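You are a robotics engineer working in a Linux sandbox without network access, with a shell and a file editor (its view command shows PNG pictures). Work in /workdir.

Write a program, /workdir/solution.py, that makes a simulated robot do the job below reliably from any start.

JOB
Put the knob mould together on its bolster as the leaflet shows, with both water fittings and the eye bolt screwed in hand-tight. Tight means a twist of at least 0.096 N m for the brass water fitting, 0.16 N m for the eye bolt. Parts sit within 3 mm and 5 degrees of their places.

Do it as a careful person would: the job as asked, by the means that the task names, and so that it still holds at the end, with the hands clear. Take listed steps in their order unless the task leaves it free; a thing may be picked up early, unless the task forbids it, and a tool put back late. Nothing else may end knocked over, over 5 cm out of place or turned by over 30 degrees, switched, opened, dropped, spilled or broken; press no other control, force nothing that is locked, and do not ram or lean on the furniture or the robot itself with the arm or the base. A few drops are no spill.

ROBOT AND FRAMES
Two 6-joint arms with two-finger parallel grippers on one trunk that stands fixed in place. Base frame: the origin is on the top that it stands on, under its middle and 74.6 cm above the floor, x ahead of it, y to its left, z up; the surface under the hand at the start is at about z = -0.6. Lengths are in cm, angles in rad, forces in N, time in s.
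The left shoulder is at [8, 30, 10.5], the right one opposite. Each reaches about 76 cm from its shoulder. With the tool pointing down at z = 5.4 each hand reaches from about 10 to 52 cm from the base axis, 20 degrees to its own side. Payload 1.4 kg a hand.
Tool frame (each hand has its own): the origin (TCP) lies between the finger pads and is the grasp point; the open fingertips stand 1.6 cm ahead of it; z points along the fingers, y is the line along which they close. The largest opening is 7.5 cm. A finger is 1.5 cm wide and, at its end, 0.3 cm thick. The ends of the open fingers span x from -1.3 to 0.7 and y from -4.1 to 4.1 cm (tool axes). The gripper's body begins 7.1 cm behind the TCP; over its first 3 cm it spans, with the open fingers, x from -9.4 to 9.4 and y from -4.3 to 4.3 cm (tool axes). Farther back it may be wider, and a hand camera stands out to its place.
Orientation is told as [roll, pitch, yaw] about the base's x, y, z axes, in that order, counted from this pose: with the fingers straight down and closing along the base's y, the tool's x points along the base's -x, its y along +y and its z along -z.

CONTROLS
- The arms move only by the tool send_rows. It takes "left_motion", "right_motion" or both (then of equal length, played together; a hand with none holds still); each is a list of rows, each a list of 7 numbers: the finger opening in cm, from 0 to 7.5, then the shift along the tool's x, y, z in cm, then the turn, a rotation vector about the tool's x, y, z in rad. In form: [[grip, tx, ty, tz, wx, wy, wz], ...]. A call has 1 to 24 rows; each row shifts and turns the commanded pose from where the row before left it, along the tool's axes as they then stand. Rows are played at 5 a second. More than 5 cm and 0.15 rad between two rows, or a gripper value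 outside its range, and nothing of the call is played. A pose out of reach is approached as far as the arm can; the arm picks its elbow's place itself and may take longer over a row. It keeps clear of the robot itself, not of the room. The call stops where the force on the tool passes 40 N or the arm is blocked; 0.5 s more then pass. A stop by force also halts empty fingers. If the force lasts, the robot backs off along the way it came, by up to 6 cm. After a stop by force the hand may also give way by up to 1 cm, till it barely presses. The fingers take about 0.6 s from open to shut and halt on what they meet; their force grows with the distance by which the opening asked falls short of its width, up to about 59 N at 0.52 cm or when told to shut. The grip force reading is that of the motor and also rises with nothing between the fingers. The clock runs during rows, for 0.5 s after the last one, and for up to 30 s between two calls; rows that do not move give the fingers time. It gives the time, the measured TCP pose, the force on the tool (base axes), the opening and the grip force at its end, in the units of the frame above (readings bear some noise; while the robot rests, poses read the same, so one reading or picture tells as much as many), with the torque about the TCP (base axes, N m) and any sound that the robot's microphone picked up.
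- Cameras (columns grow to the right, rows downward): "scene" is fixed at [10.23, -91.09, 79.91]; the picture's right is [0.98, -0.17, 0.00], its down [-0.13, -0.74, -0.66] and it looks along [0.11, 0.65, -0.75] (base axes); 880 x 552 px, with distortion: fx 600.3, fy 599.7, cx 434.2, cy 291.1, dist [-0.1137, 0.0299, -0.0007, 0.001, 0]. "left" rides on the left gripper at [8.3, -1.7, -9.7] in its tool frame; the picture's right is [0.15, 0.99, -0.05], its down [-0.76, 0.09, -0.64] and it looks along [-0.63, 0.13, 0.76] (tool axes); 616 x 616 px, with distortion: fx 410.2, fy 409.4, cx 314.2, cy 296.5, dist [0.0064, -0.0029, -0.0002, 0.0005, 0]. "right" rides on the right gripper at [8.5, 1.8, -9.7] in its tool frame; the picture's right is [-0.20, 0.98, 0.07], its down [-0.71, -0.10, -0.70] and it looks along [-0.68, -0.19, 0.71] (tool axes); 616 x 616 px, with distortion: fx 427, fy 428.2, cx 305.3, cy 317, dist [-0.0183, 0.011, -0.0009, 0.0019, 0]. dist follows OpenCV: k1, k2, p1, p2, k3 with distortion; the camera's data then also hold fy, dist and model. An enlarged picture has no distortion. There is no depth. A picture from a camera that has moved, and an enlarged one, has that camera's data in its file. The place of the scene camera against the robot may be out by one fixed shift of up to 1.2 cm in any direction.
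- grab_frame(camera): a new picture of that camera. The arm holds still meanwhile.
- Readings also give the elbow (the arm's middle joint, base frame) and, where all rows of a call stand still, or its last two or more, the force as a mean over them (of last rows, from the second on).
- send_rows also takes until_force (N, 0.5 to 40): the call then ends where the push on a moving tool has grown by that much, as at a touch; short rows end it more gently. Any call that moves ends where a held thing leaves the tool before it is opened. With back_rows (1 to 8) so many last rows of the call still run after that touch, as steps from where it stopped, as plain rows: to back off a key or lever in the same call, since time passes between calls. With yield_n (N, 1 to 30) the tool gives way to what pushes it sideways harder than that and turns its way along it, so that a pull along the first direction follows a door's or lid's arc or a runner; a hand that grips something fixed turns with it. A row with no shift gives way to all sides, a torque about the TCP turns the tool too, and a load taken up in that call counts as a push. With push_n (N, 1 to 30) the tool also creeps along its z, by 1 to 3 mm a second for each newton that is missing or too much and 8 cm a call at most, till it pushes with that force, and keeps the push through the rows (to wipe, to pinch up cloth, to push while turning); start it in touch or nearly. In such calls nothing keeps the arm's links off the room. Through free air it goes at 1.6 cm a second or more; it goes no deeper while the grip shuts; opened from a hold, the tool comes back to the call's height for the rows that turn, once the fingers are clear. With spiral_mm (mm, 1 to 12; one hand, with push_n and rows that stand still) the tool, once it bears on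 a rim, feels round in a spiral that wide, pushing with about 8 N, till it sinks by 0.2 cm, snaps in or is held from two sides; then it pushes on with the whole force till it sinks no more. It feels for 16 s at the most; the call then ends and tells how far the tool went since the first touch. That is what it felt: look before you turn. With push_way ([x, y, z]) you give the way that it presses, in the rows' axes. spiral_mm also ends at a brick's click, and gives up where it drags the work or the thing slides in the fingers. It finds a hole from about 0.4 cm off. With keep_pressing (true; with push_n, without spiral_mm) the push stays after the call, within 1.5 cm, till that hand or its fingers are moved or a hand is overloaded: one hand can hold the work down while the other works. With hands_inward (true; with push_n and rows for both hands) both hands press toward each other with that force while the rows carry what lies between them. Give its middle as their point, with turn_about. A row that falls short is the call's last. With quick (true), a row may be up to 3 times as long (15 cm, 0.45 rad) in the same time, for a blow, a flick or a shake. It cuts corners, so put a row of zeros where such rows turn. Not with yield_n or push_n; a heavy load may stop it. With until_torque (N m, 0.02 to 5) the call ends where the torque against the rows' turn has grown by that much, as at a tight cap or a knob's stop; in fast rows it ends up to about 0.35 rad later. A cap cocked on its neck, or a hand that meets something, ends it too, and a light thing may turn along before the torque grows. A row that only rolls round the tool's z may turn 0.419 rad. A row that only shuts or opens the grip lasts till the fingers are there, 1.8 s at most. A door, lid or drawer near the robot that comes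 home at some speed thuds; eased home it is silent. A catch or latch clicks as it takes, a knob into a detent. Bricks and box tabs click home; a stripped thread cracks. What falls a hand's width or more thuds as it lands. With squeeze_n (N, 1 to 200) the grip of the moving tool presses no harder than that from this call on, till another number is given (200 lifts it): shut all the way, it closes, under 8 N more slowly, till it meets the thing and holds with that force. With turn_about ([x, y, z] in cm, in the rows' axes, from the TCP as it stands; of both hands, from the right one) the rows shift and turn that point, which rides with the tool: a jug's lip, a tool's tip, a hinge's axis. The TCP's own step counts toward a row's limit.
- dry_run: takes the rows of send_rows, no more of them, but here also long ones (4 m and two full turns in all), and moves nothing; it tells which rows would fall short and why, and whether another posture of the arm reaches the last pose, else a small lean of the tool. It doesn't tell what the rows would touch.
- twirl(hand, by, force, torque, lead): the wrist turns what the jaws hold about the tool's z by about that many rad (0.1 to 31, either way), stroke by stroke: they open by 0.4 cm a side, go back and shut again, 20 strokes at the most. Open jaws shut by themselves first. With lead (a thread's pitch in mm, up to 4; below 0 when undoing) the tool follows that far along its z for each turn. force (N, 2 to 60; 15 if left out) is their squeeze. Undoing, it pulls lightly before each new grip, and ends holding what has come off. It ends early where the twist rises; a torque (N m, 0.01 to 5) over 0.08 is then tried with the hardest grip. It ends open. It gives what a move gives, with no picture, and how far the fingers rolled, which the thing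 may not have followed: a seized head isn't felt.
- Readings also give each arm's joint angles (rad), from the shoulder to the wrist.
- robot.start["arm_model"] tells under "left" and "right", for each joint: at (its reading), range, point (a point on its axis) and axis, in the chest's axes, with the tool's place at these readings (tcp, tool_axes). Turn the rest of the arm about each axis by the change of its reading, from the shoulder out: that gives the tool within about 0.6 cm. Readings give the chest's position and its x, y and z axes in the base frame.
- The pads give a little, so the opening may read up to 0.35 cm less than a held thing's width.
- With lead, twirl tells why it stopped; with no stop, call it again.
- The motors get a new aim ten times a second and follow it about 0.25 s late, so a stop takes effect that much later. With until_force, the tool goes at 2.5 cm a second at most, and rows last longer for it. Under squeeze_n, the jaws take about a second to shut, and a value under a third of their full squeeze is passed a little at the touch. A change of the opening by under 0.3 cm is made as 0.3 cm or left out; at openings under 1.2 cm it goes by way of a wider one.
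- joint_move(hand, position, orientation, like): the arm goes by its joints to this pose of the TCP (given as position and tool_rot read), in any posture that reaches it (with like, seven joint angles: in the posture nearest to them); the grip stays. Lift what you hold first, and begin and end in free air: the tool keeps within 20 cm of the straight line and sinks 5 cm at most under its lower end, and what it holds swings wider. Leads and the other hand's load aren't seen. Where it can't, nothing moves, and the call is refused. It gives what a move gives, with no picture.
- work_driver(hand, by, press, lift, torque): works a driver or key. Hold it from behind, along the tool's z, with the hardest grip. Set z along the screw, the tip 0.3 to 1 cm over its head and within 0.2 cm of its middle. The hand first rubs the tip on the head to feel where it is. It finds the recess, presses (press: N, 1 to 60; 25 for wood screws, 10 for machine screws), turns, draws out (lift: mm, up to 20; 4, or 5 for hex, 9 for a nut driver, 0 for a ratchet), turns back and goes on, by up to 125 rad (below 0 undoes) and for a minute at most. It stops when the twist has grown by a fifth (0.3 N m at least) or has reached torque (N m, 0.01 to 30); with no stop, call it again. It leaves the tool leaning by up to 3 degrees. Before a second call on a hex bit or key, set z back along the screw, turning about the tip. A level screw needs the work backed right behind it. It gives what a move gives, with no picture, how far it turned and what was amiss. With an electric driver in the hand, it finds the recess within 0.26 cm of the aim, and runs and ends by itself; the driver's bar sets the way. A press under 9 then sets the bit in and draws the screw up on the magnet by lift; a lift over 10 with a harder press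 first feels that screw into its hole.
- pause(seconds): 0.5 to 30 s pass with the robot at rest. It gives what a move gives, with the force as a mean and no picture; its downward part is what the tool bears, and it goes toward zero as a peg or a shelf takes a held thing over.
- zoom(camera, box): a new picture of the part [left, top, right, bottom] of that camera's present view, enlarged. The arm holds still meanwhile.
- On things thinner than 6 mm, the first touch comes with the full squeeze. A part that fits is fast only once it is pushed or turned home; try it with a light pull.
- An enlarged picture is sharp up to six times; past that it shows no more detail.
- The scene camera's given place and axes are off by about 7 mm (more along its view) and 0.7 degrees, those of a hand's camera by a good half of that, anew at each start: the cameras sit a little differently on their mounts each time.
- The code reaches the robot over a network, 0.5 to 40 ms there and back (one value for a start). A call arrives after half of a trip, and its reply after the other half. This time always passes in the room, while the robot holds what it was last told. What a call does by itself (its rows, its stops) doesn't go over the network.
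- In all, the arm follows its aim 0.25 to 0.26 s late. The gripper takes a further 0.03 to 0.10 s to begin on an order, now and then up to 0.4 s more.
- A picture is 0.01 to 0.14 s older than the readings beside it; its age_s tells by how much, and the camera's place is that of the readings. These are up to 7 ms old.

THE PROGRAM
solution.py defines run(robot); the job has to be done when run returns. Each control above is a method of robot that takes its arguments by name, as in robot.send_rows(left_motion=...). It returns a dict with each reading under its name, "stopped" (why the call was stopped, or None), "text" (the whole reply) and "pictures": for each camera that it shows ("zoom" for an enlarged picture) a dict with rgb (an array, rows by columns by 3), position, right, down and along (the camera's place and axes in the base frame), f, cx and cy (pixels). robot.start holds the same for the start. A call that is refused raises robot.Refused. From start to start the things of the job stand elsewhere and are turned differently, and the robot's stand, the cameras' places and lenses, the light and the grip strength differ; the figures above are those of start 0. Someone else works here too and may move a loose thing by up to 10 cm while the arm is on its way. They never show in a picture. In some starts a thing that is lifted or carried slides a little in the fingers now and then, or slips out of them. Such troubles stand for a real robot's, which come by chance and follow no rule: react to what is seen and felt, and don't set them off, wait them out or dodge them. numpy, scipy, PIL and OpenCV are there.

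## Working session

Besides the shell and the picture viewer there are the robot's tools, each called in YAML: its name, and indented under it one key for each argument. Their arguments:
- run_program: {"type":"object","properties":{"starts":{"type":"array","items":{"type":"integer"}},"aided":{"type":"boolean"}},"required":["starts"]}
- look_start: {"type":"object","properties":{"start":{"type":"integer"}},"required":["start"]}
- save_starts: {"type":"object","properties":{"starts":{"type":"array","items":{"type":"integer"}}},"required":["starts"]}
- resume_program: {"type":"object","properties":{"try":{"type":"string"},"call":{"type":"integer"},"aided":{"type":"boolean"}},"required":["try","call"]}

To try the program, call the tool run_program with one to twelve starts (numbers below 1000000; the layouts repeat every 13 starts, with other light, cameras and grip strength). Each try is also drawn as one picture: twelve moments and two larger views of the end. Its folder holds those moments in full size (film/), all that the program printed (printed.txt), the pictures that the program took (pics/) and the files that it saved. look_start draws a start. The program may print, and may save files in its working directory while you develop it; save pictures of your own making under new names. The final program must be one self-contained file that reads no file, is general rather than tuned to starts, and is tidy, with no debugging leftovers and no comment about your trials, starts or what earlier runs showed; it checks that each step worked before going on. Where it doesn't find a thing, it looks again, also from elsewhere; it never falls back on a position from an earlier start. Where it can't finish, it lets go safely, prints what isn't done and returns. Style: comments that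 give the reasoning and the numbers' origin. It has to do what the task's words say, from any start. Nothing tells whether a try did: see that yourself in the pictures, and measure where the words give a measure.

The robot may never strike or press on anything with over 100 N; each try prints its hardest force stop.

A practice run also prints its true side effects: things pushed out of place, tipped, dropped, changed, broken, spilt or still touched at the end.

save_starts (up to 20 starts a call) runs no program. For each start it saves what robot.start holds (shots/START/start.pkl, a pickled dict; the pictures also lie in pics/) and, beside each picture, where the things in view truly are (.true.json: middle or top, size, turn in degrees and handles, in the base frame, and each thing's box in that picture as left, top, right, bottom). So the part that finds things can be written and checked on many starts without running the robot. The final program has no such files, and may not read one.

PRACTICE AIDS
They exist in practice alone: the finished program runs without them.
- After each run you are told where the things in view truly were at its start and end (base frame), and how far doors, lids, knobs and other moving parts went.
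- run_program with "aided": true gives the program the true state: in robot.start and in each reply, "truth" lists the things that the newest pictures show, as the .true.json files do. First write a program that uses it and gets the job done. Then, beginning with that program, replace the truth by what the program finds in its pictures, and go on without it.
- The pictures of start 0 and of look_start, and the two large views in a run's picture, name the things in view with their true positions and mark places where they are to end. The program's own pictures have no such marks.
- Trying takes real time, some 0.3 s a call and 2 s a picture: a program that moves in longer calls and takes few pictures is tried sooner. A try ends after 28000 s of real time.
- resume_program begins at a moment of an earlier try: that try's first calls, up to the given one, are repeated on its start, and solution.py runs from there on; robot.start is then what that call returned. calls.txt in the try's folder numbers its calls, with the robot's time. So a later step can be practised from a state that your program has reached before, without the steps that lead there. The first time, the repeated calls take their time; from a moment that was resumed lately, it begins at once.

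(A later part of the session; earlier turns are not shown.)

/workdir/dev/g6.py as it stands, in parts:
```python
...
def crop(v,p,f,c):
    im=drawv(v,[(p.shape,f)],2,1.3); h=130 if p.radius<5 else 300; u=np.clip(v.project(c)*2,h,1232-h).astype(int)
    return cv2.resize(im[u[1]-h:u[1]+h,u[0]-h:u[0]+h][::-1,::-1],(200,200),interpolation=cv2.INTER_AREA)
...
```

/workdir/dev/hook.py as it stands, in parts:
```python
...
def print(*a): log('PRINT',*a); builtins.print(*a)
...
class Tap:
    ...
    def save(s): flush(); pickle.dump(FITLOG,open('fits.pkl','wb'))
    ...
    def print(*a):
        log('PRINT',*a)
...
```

View /tmp/ev1.png

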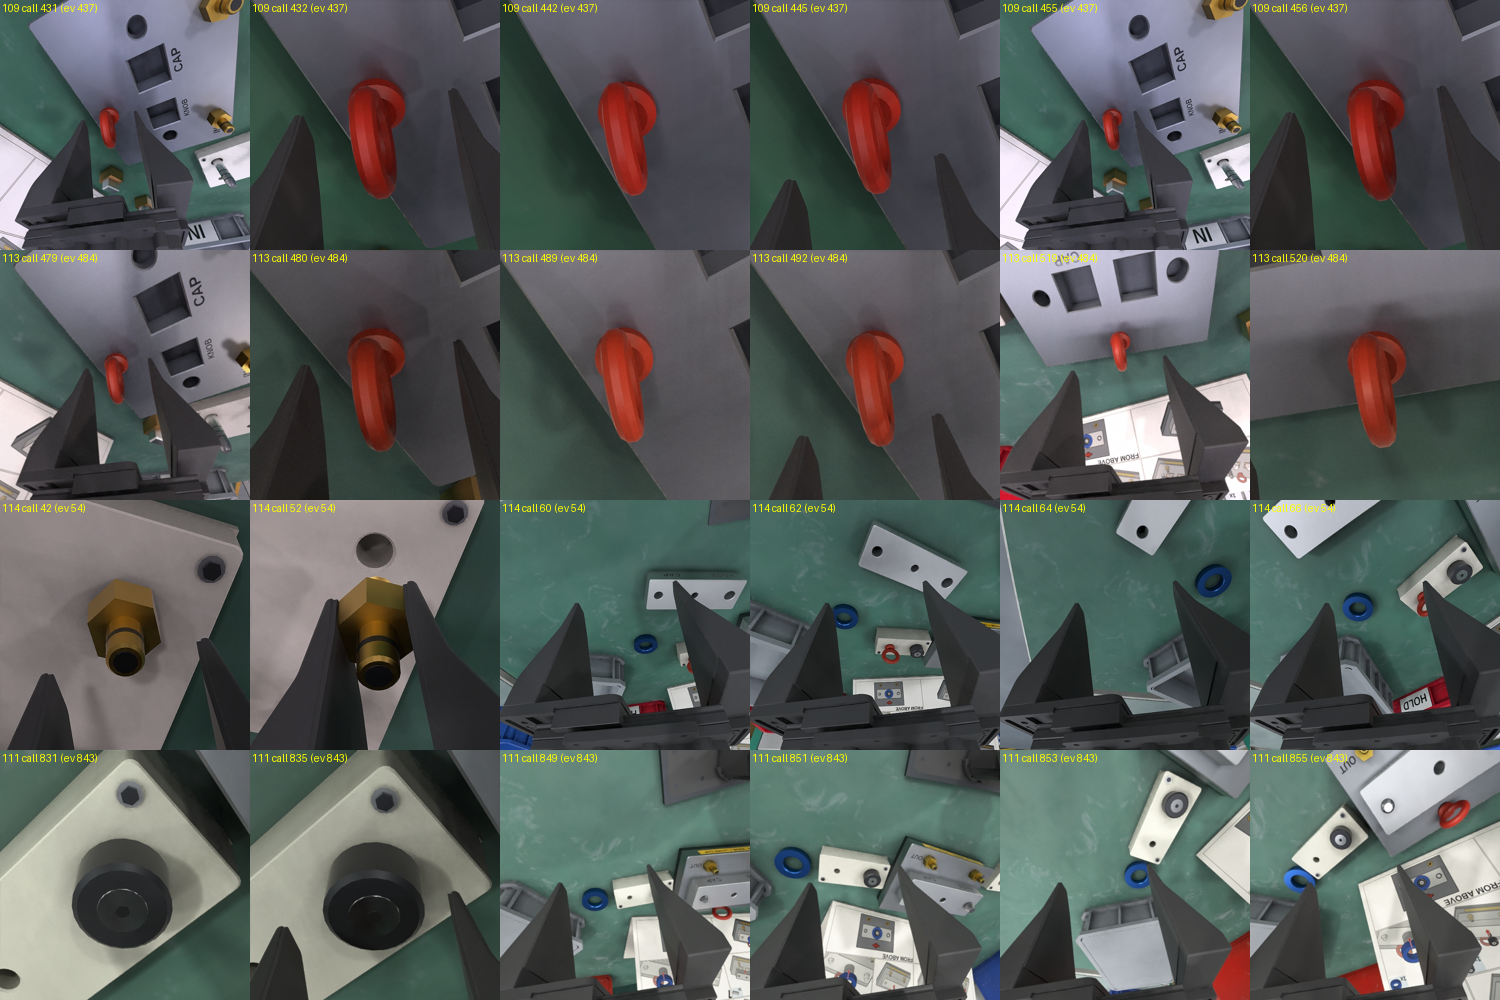

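View /tmp/ev2.png

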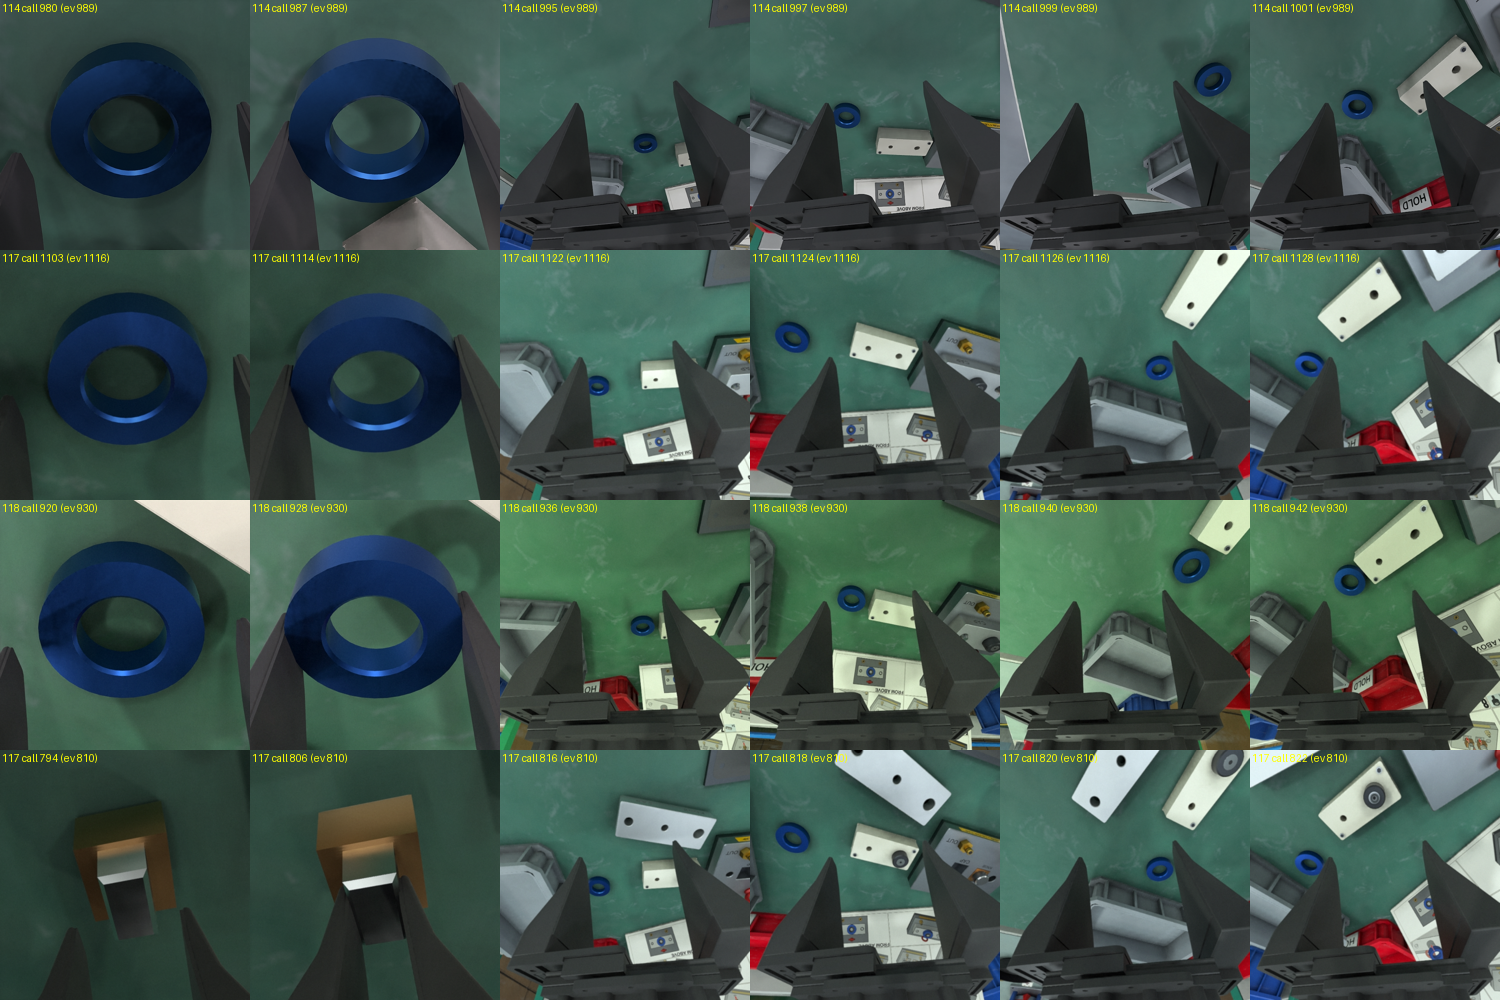

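```bash
cd /workdir && python3 - <<'E'
from PIL import Image, ImageDraw
import glob,os,numpy as np
rs=[f'036_start{i}' for i in range(106,112)]+[f'037_start{i}' for i in range(113,119)]
W=400
im=Image.new('RGB',(W*4,W*3))
for i,r in enumerate(rs):
    p=Image.open(f'runs/{r}/film.png').convert('RGB').crop((760,600,1160,1000))
    ImageDraw.Draw(p).text((3,3),r,fill=(255,255,255))
    im.paste(p,(i%4*W,i//4*W))
im.save('/tmp/ends12.png')
# end positions from the run's printout, in the bolster's frame
D={113:([34.1,-22.9,1.4],-80,dict(plate=[34.0,-22.9,4.7],bush=[34.0,-22.9,5.6],ring=[34.0,-22.9,6.8],f1=[29.5,-29.1,4.1],f2=[27.8,-18.7,4.1],eye=[39.5,-22.0,4.7],thick=[33.1,-16.9,4.3],thin=[35.1,-29.0,3.9])),
114:([34.5,-22.5,1.7],-88,dict(plate=[34.4,-22.5,4.9],bush=[34.4,-22.5,5.7],ring=[34.4,-22.5,7.0],f1=[29.4,-27.8,4.3],f2=[29.0,-17.7,4.3],eye=[39.8,-22.3,4.9],thick=[34.2,-16.6,4.5],thin=[34.7,-28.4,4.1])),
117:([25.7,-28.5,1.1],-92,dict(plate=[25.7,-28.5,4.2],bush=[25.7,-28.5,5.0],ring=[25.7,-28.5,6.2],f1=[20.4,-33.2,3.6],f2=[20.8,-23.5,3.6],eye=[30.7,-28.7,4.2],thick=[25.9,-22.9,3.8],thin=[25.4,-34.2,3.4])),
118:([27.3,-21.1,1.0],-89,dict(plate=[27.3,-21.0,4.4],bush=[27.3,-21.1,5.3],ring=[27.3,-21.1,6.6],f1=[21.8,-26.5,3.8],f2=[21.7,-15.8,3.8],eye=[32.9,-21.0,4.4],thick=[27.3,-14.9,4.0],thin=[27.4,-27.2,3.6]))}
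for s,(b,a,ps) in D.items():
    a=np.radians(a);R=np.array([[np.cos(a),np.sin(a),0],[-np.sin(a),np.cos(a),0],[0,0,1]])
    print(s,{k:np.round(R@(np.array(v)-b),1).tolist() for k,v in ps.items()})
E
for r in runs/036_* runs/037_*; do cmp -s $r/solution.py solution.py || echo differs $r; done; grep -n -E "open\(|truth|pickle|imread|imwrite|np\.load|np\.save" solution.py; python3 -m py_compile solution.py && echo compiles
```

```text
113 {'plate': [-0.0, -0.1, 3.3], 'bush': [-0.0, -0.1, 4.2], 'ring': [-0.0, -0.1, 5.4], 'f1': [5.3, -5.6, 2.7], 'f2': [-5.2, -5.5, 2.7], 'eye': [0.1, 5.5, 3.3], 'thick': [-6.1, 0.1, 2.9], 'thin': [6.2, -0.1, 2.5]}
114 {'plate': [-0.0, -0.1, 3.2], 'bush': [-0.0, -0.1, 4.0], 'ring': [-0.0, -0.1, 5.3], 'f1': [5.1, -5.3, 2.6], 'f2': [-5.0, -5.3, 2.6], 'eye': [-0.0, 5.3, 3.2], 'thick': [-5.9, -0.1, 2.8], 'thin': [5.9, -0.0, 2.4]}
117 {'plate': [0.0, 0.0, 3.1], 'bush': [0.0, 0.0, 3.9], 'ring': [0.0, 0.0, 5.1], 'f1': [4.9, -5.1, 2.5], 'f2': [-4.8, -5.1, 2.5], 'eye': [0.0, 5.0, 3.1], 'thick': [-5.6, 0.0, 2.7], 'thin': [5.7, -0.1, 2.3]}
118 {'plate': [-0.1, 0.0, 3.4], 'bush': [0.0, 0.0, 4.3], 'ring': [0.0, 0.0, 5.6], 'f1': [5.3, -5.6, 2.8], 'f2': [-5.4, -5.5, 2.8], 'eye': [-0.0, 5.6, 3.4], 'thick': [-6.2, 0.1, 3.0], 'thin': [6.1, -0.0, 2.6]}
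compiles
```

View /tmp/ends12.png

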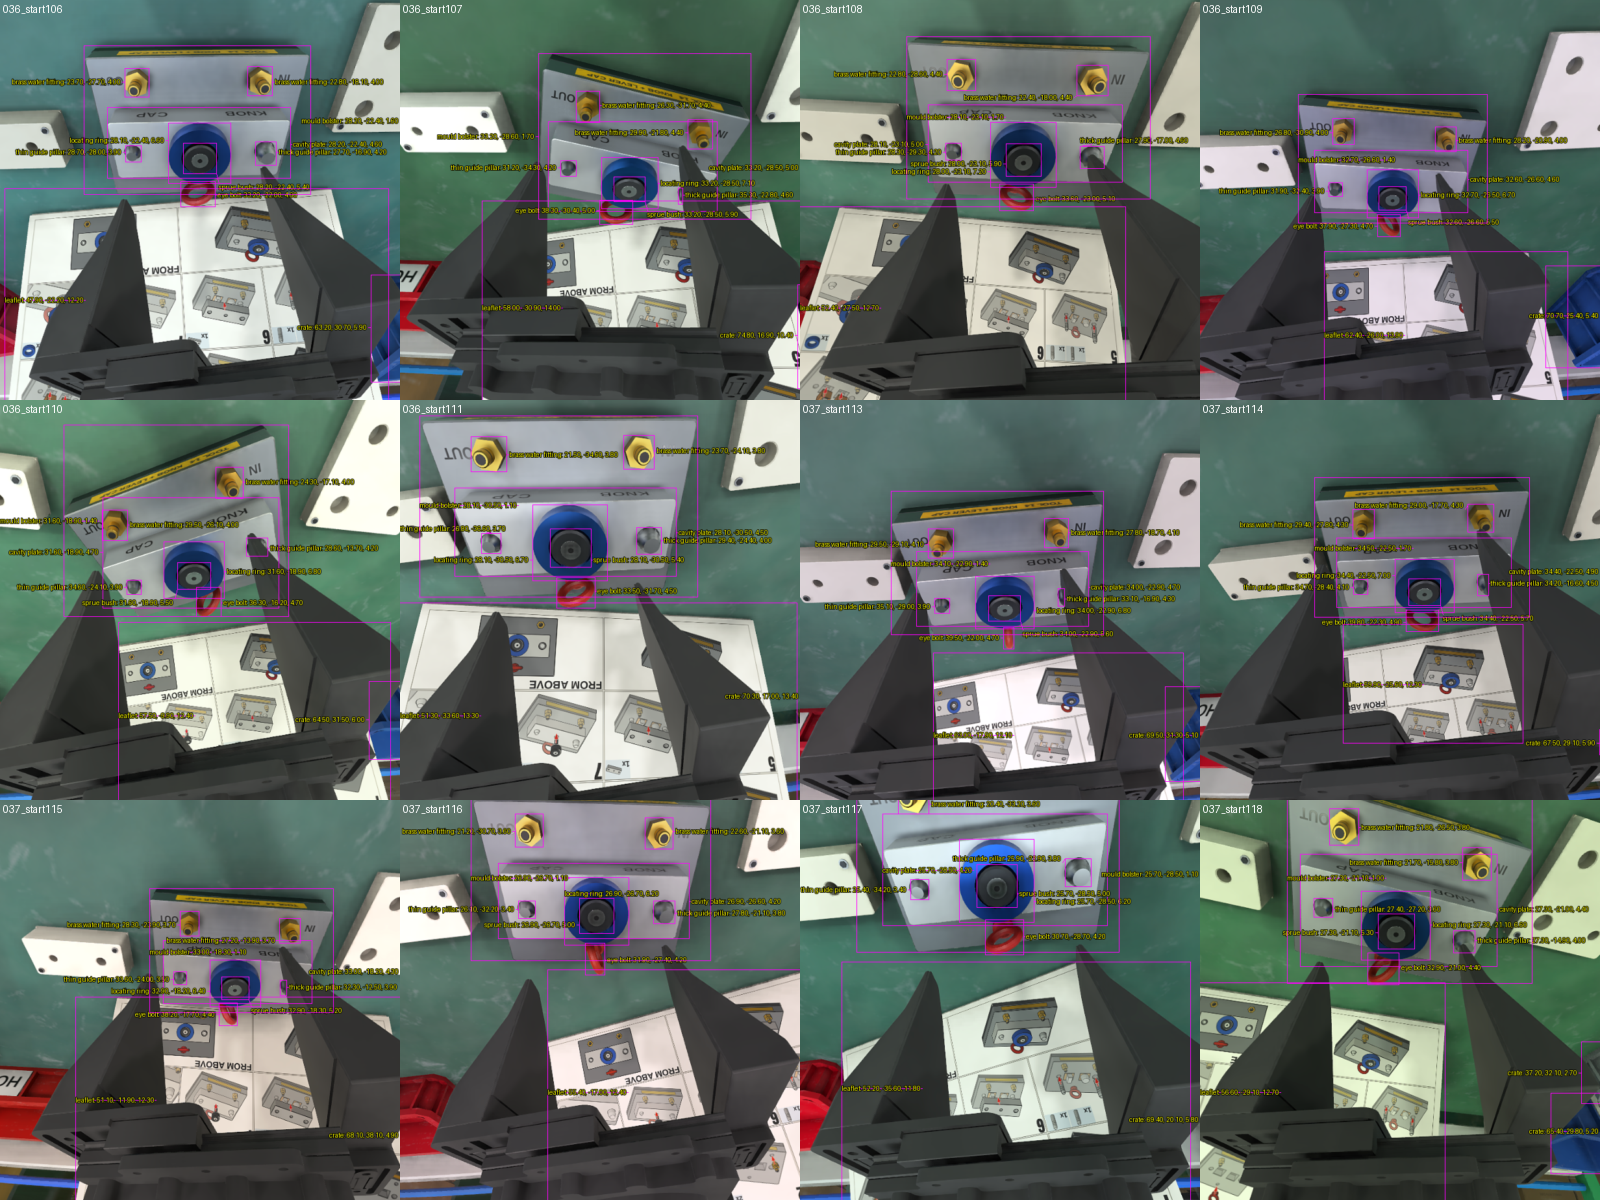

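run_program:
  starts: [112]

```text
start 112: the program ran to its end; ended at 1501 s after 934 calls; force stops 0; side effects: none; picture: runs/038_start112/film.png
truly, at the start (base frame, cm): 
truly, at the end (base frame, cm): 
The mould is put together.
```

View /workdir/runs/038_start112/film.png

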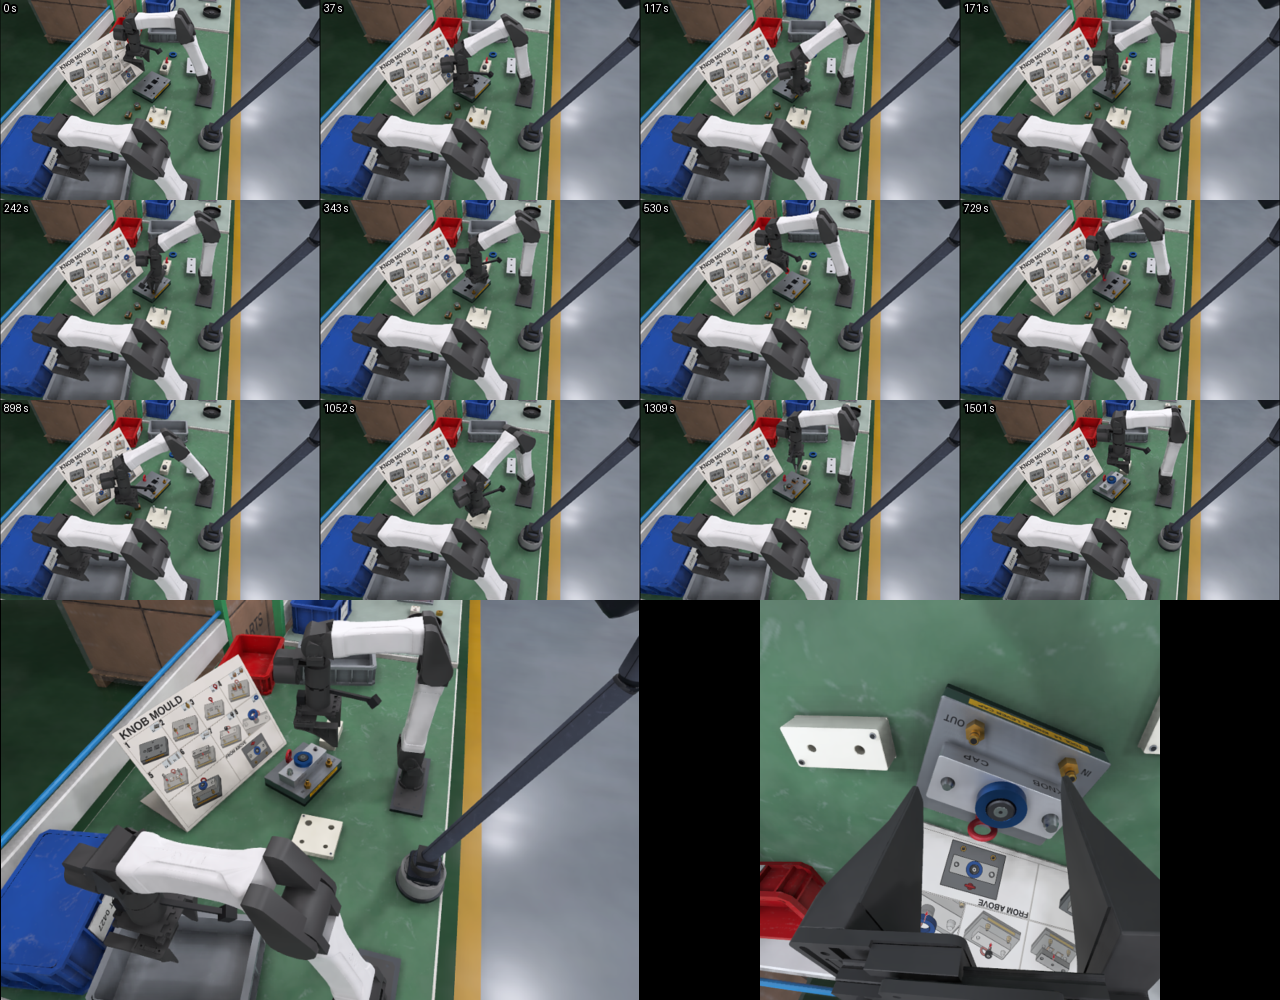

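```bash
cd /workdir && python3 - <<'E'
import glob,os
from PIL import Image, ImageDraw
fs=sorted(glob.glob('runs/038_start112/pics/*.png'),key=lambda f:int(os.path.basename(f).split('_')[0]))
sel=[f for f in fs if 'right' in f][-7:]+fs[-1:]
W=400
im=Image.new('RGB',(W*4,W*2))
for i,f in enumerate(sel):
    p=Image.open(f).convert('RGB').resize((W,W)); ImageDraw.Draw(p).text((3,3),os.path.basename(f),fill=(255,255,0)); im.paste(p,(i%4*W,i//4*W))
im.save('/tmp/end112.png')
E
```

```text
(no output)
```

View /tmp/end112.png

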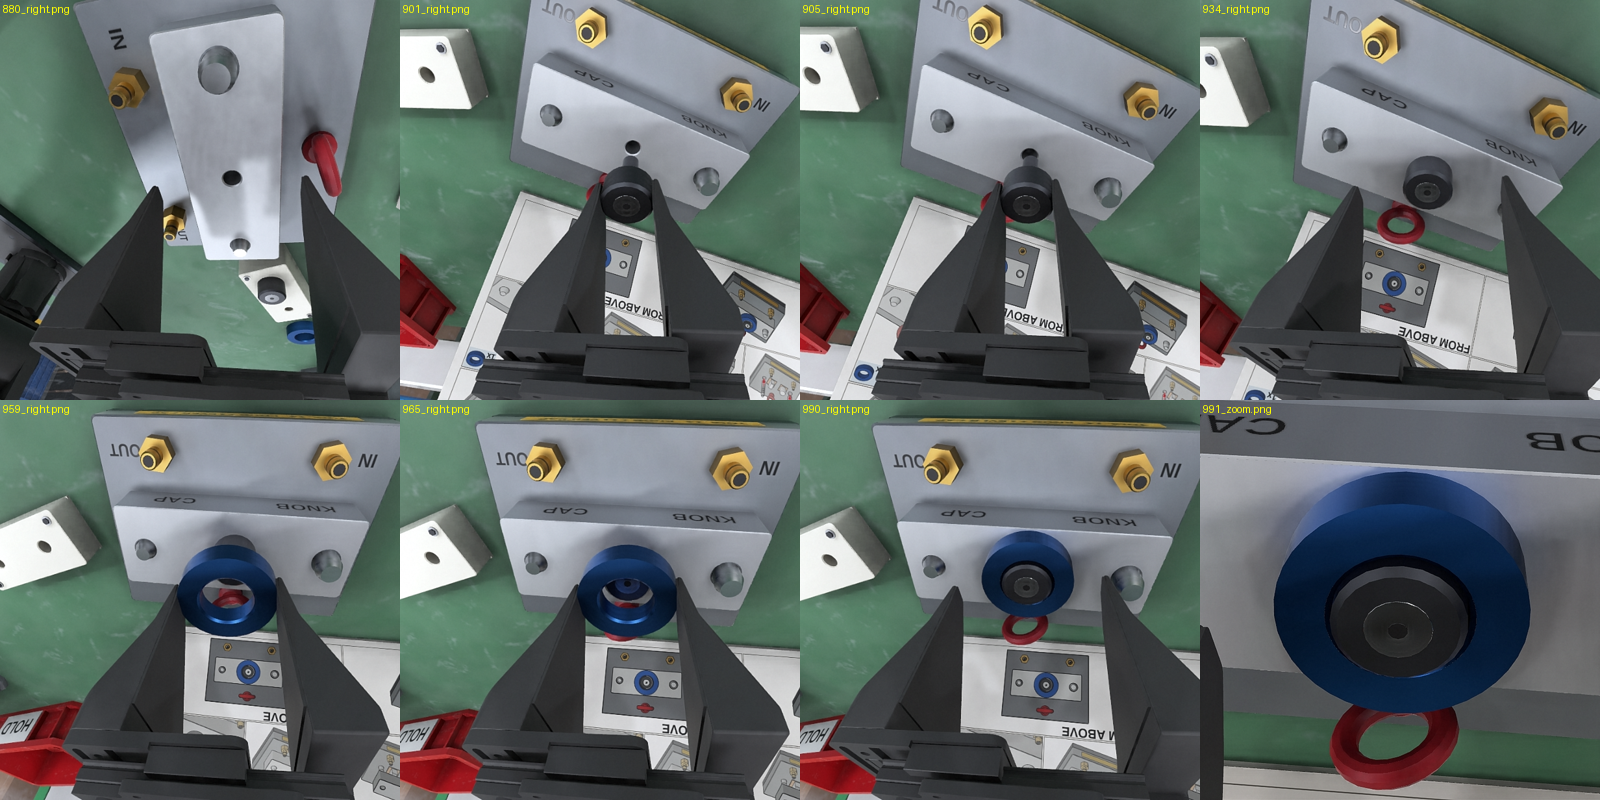

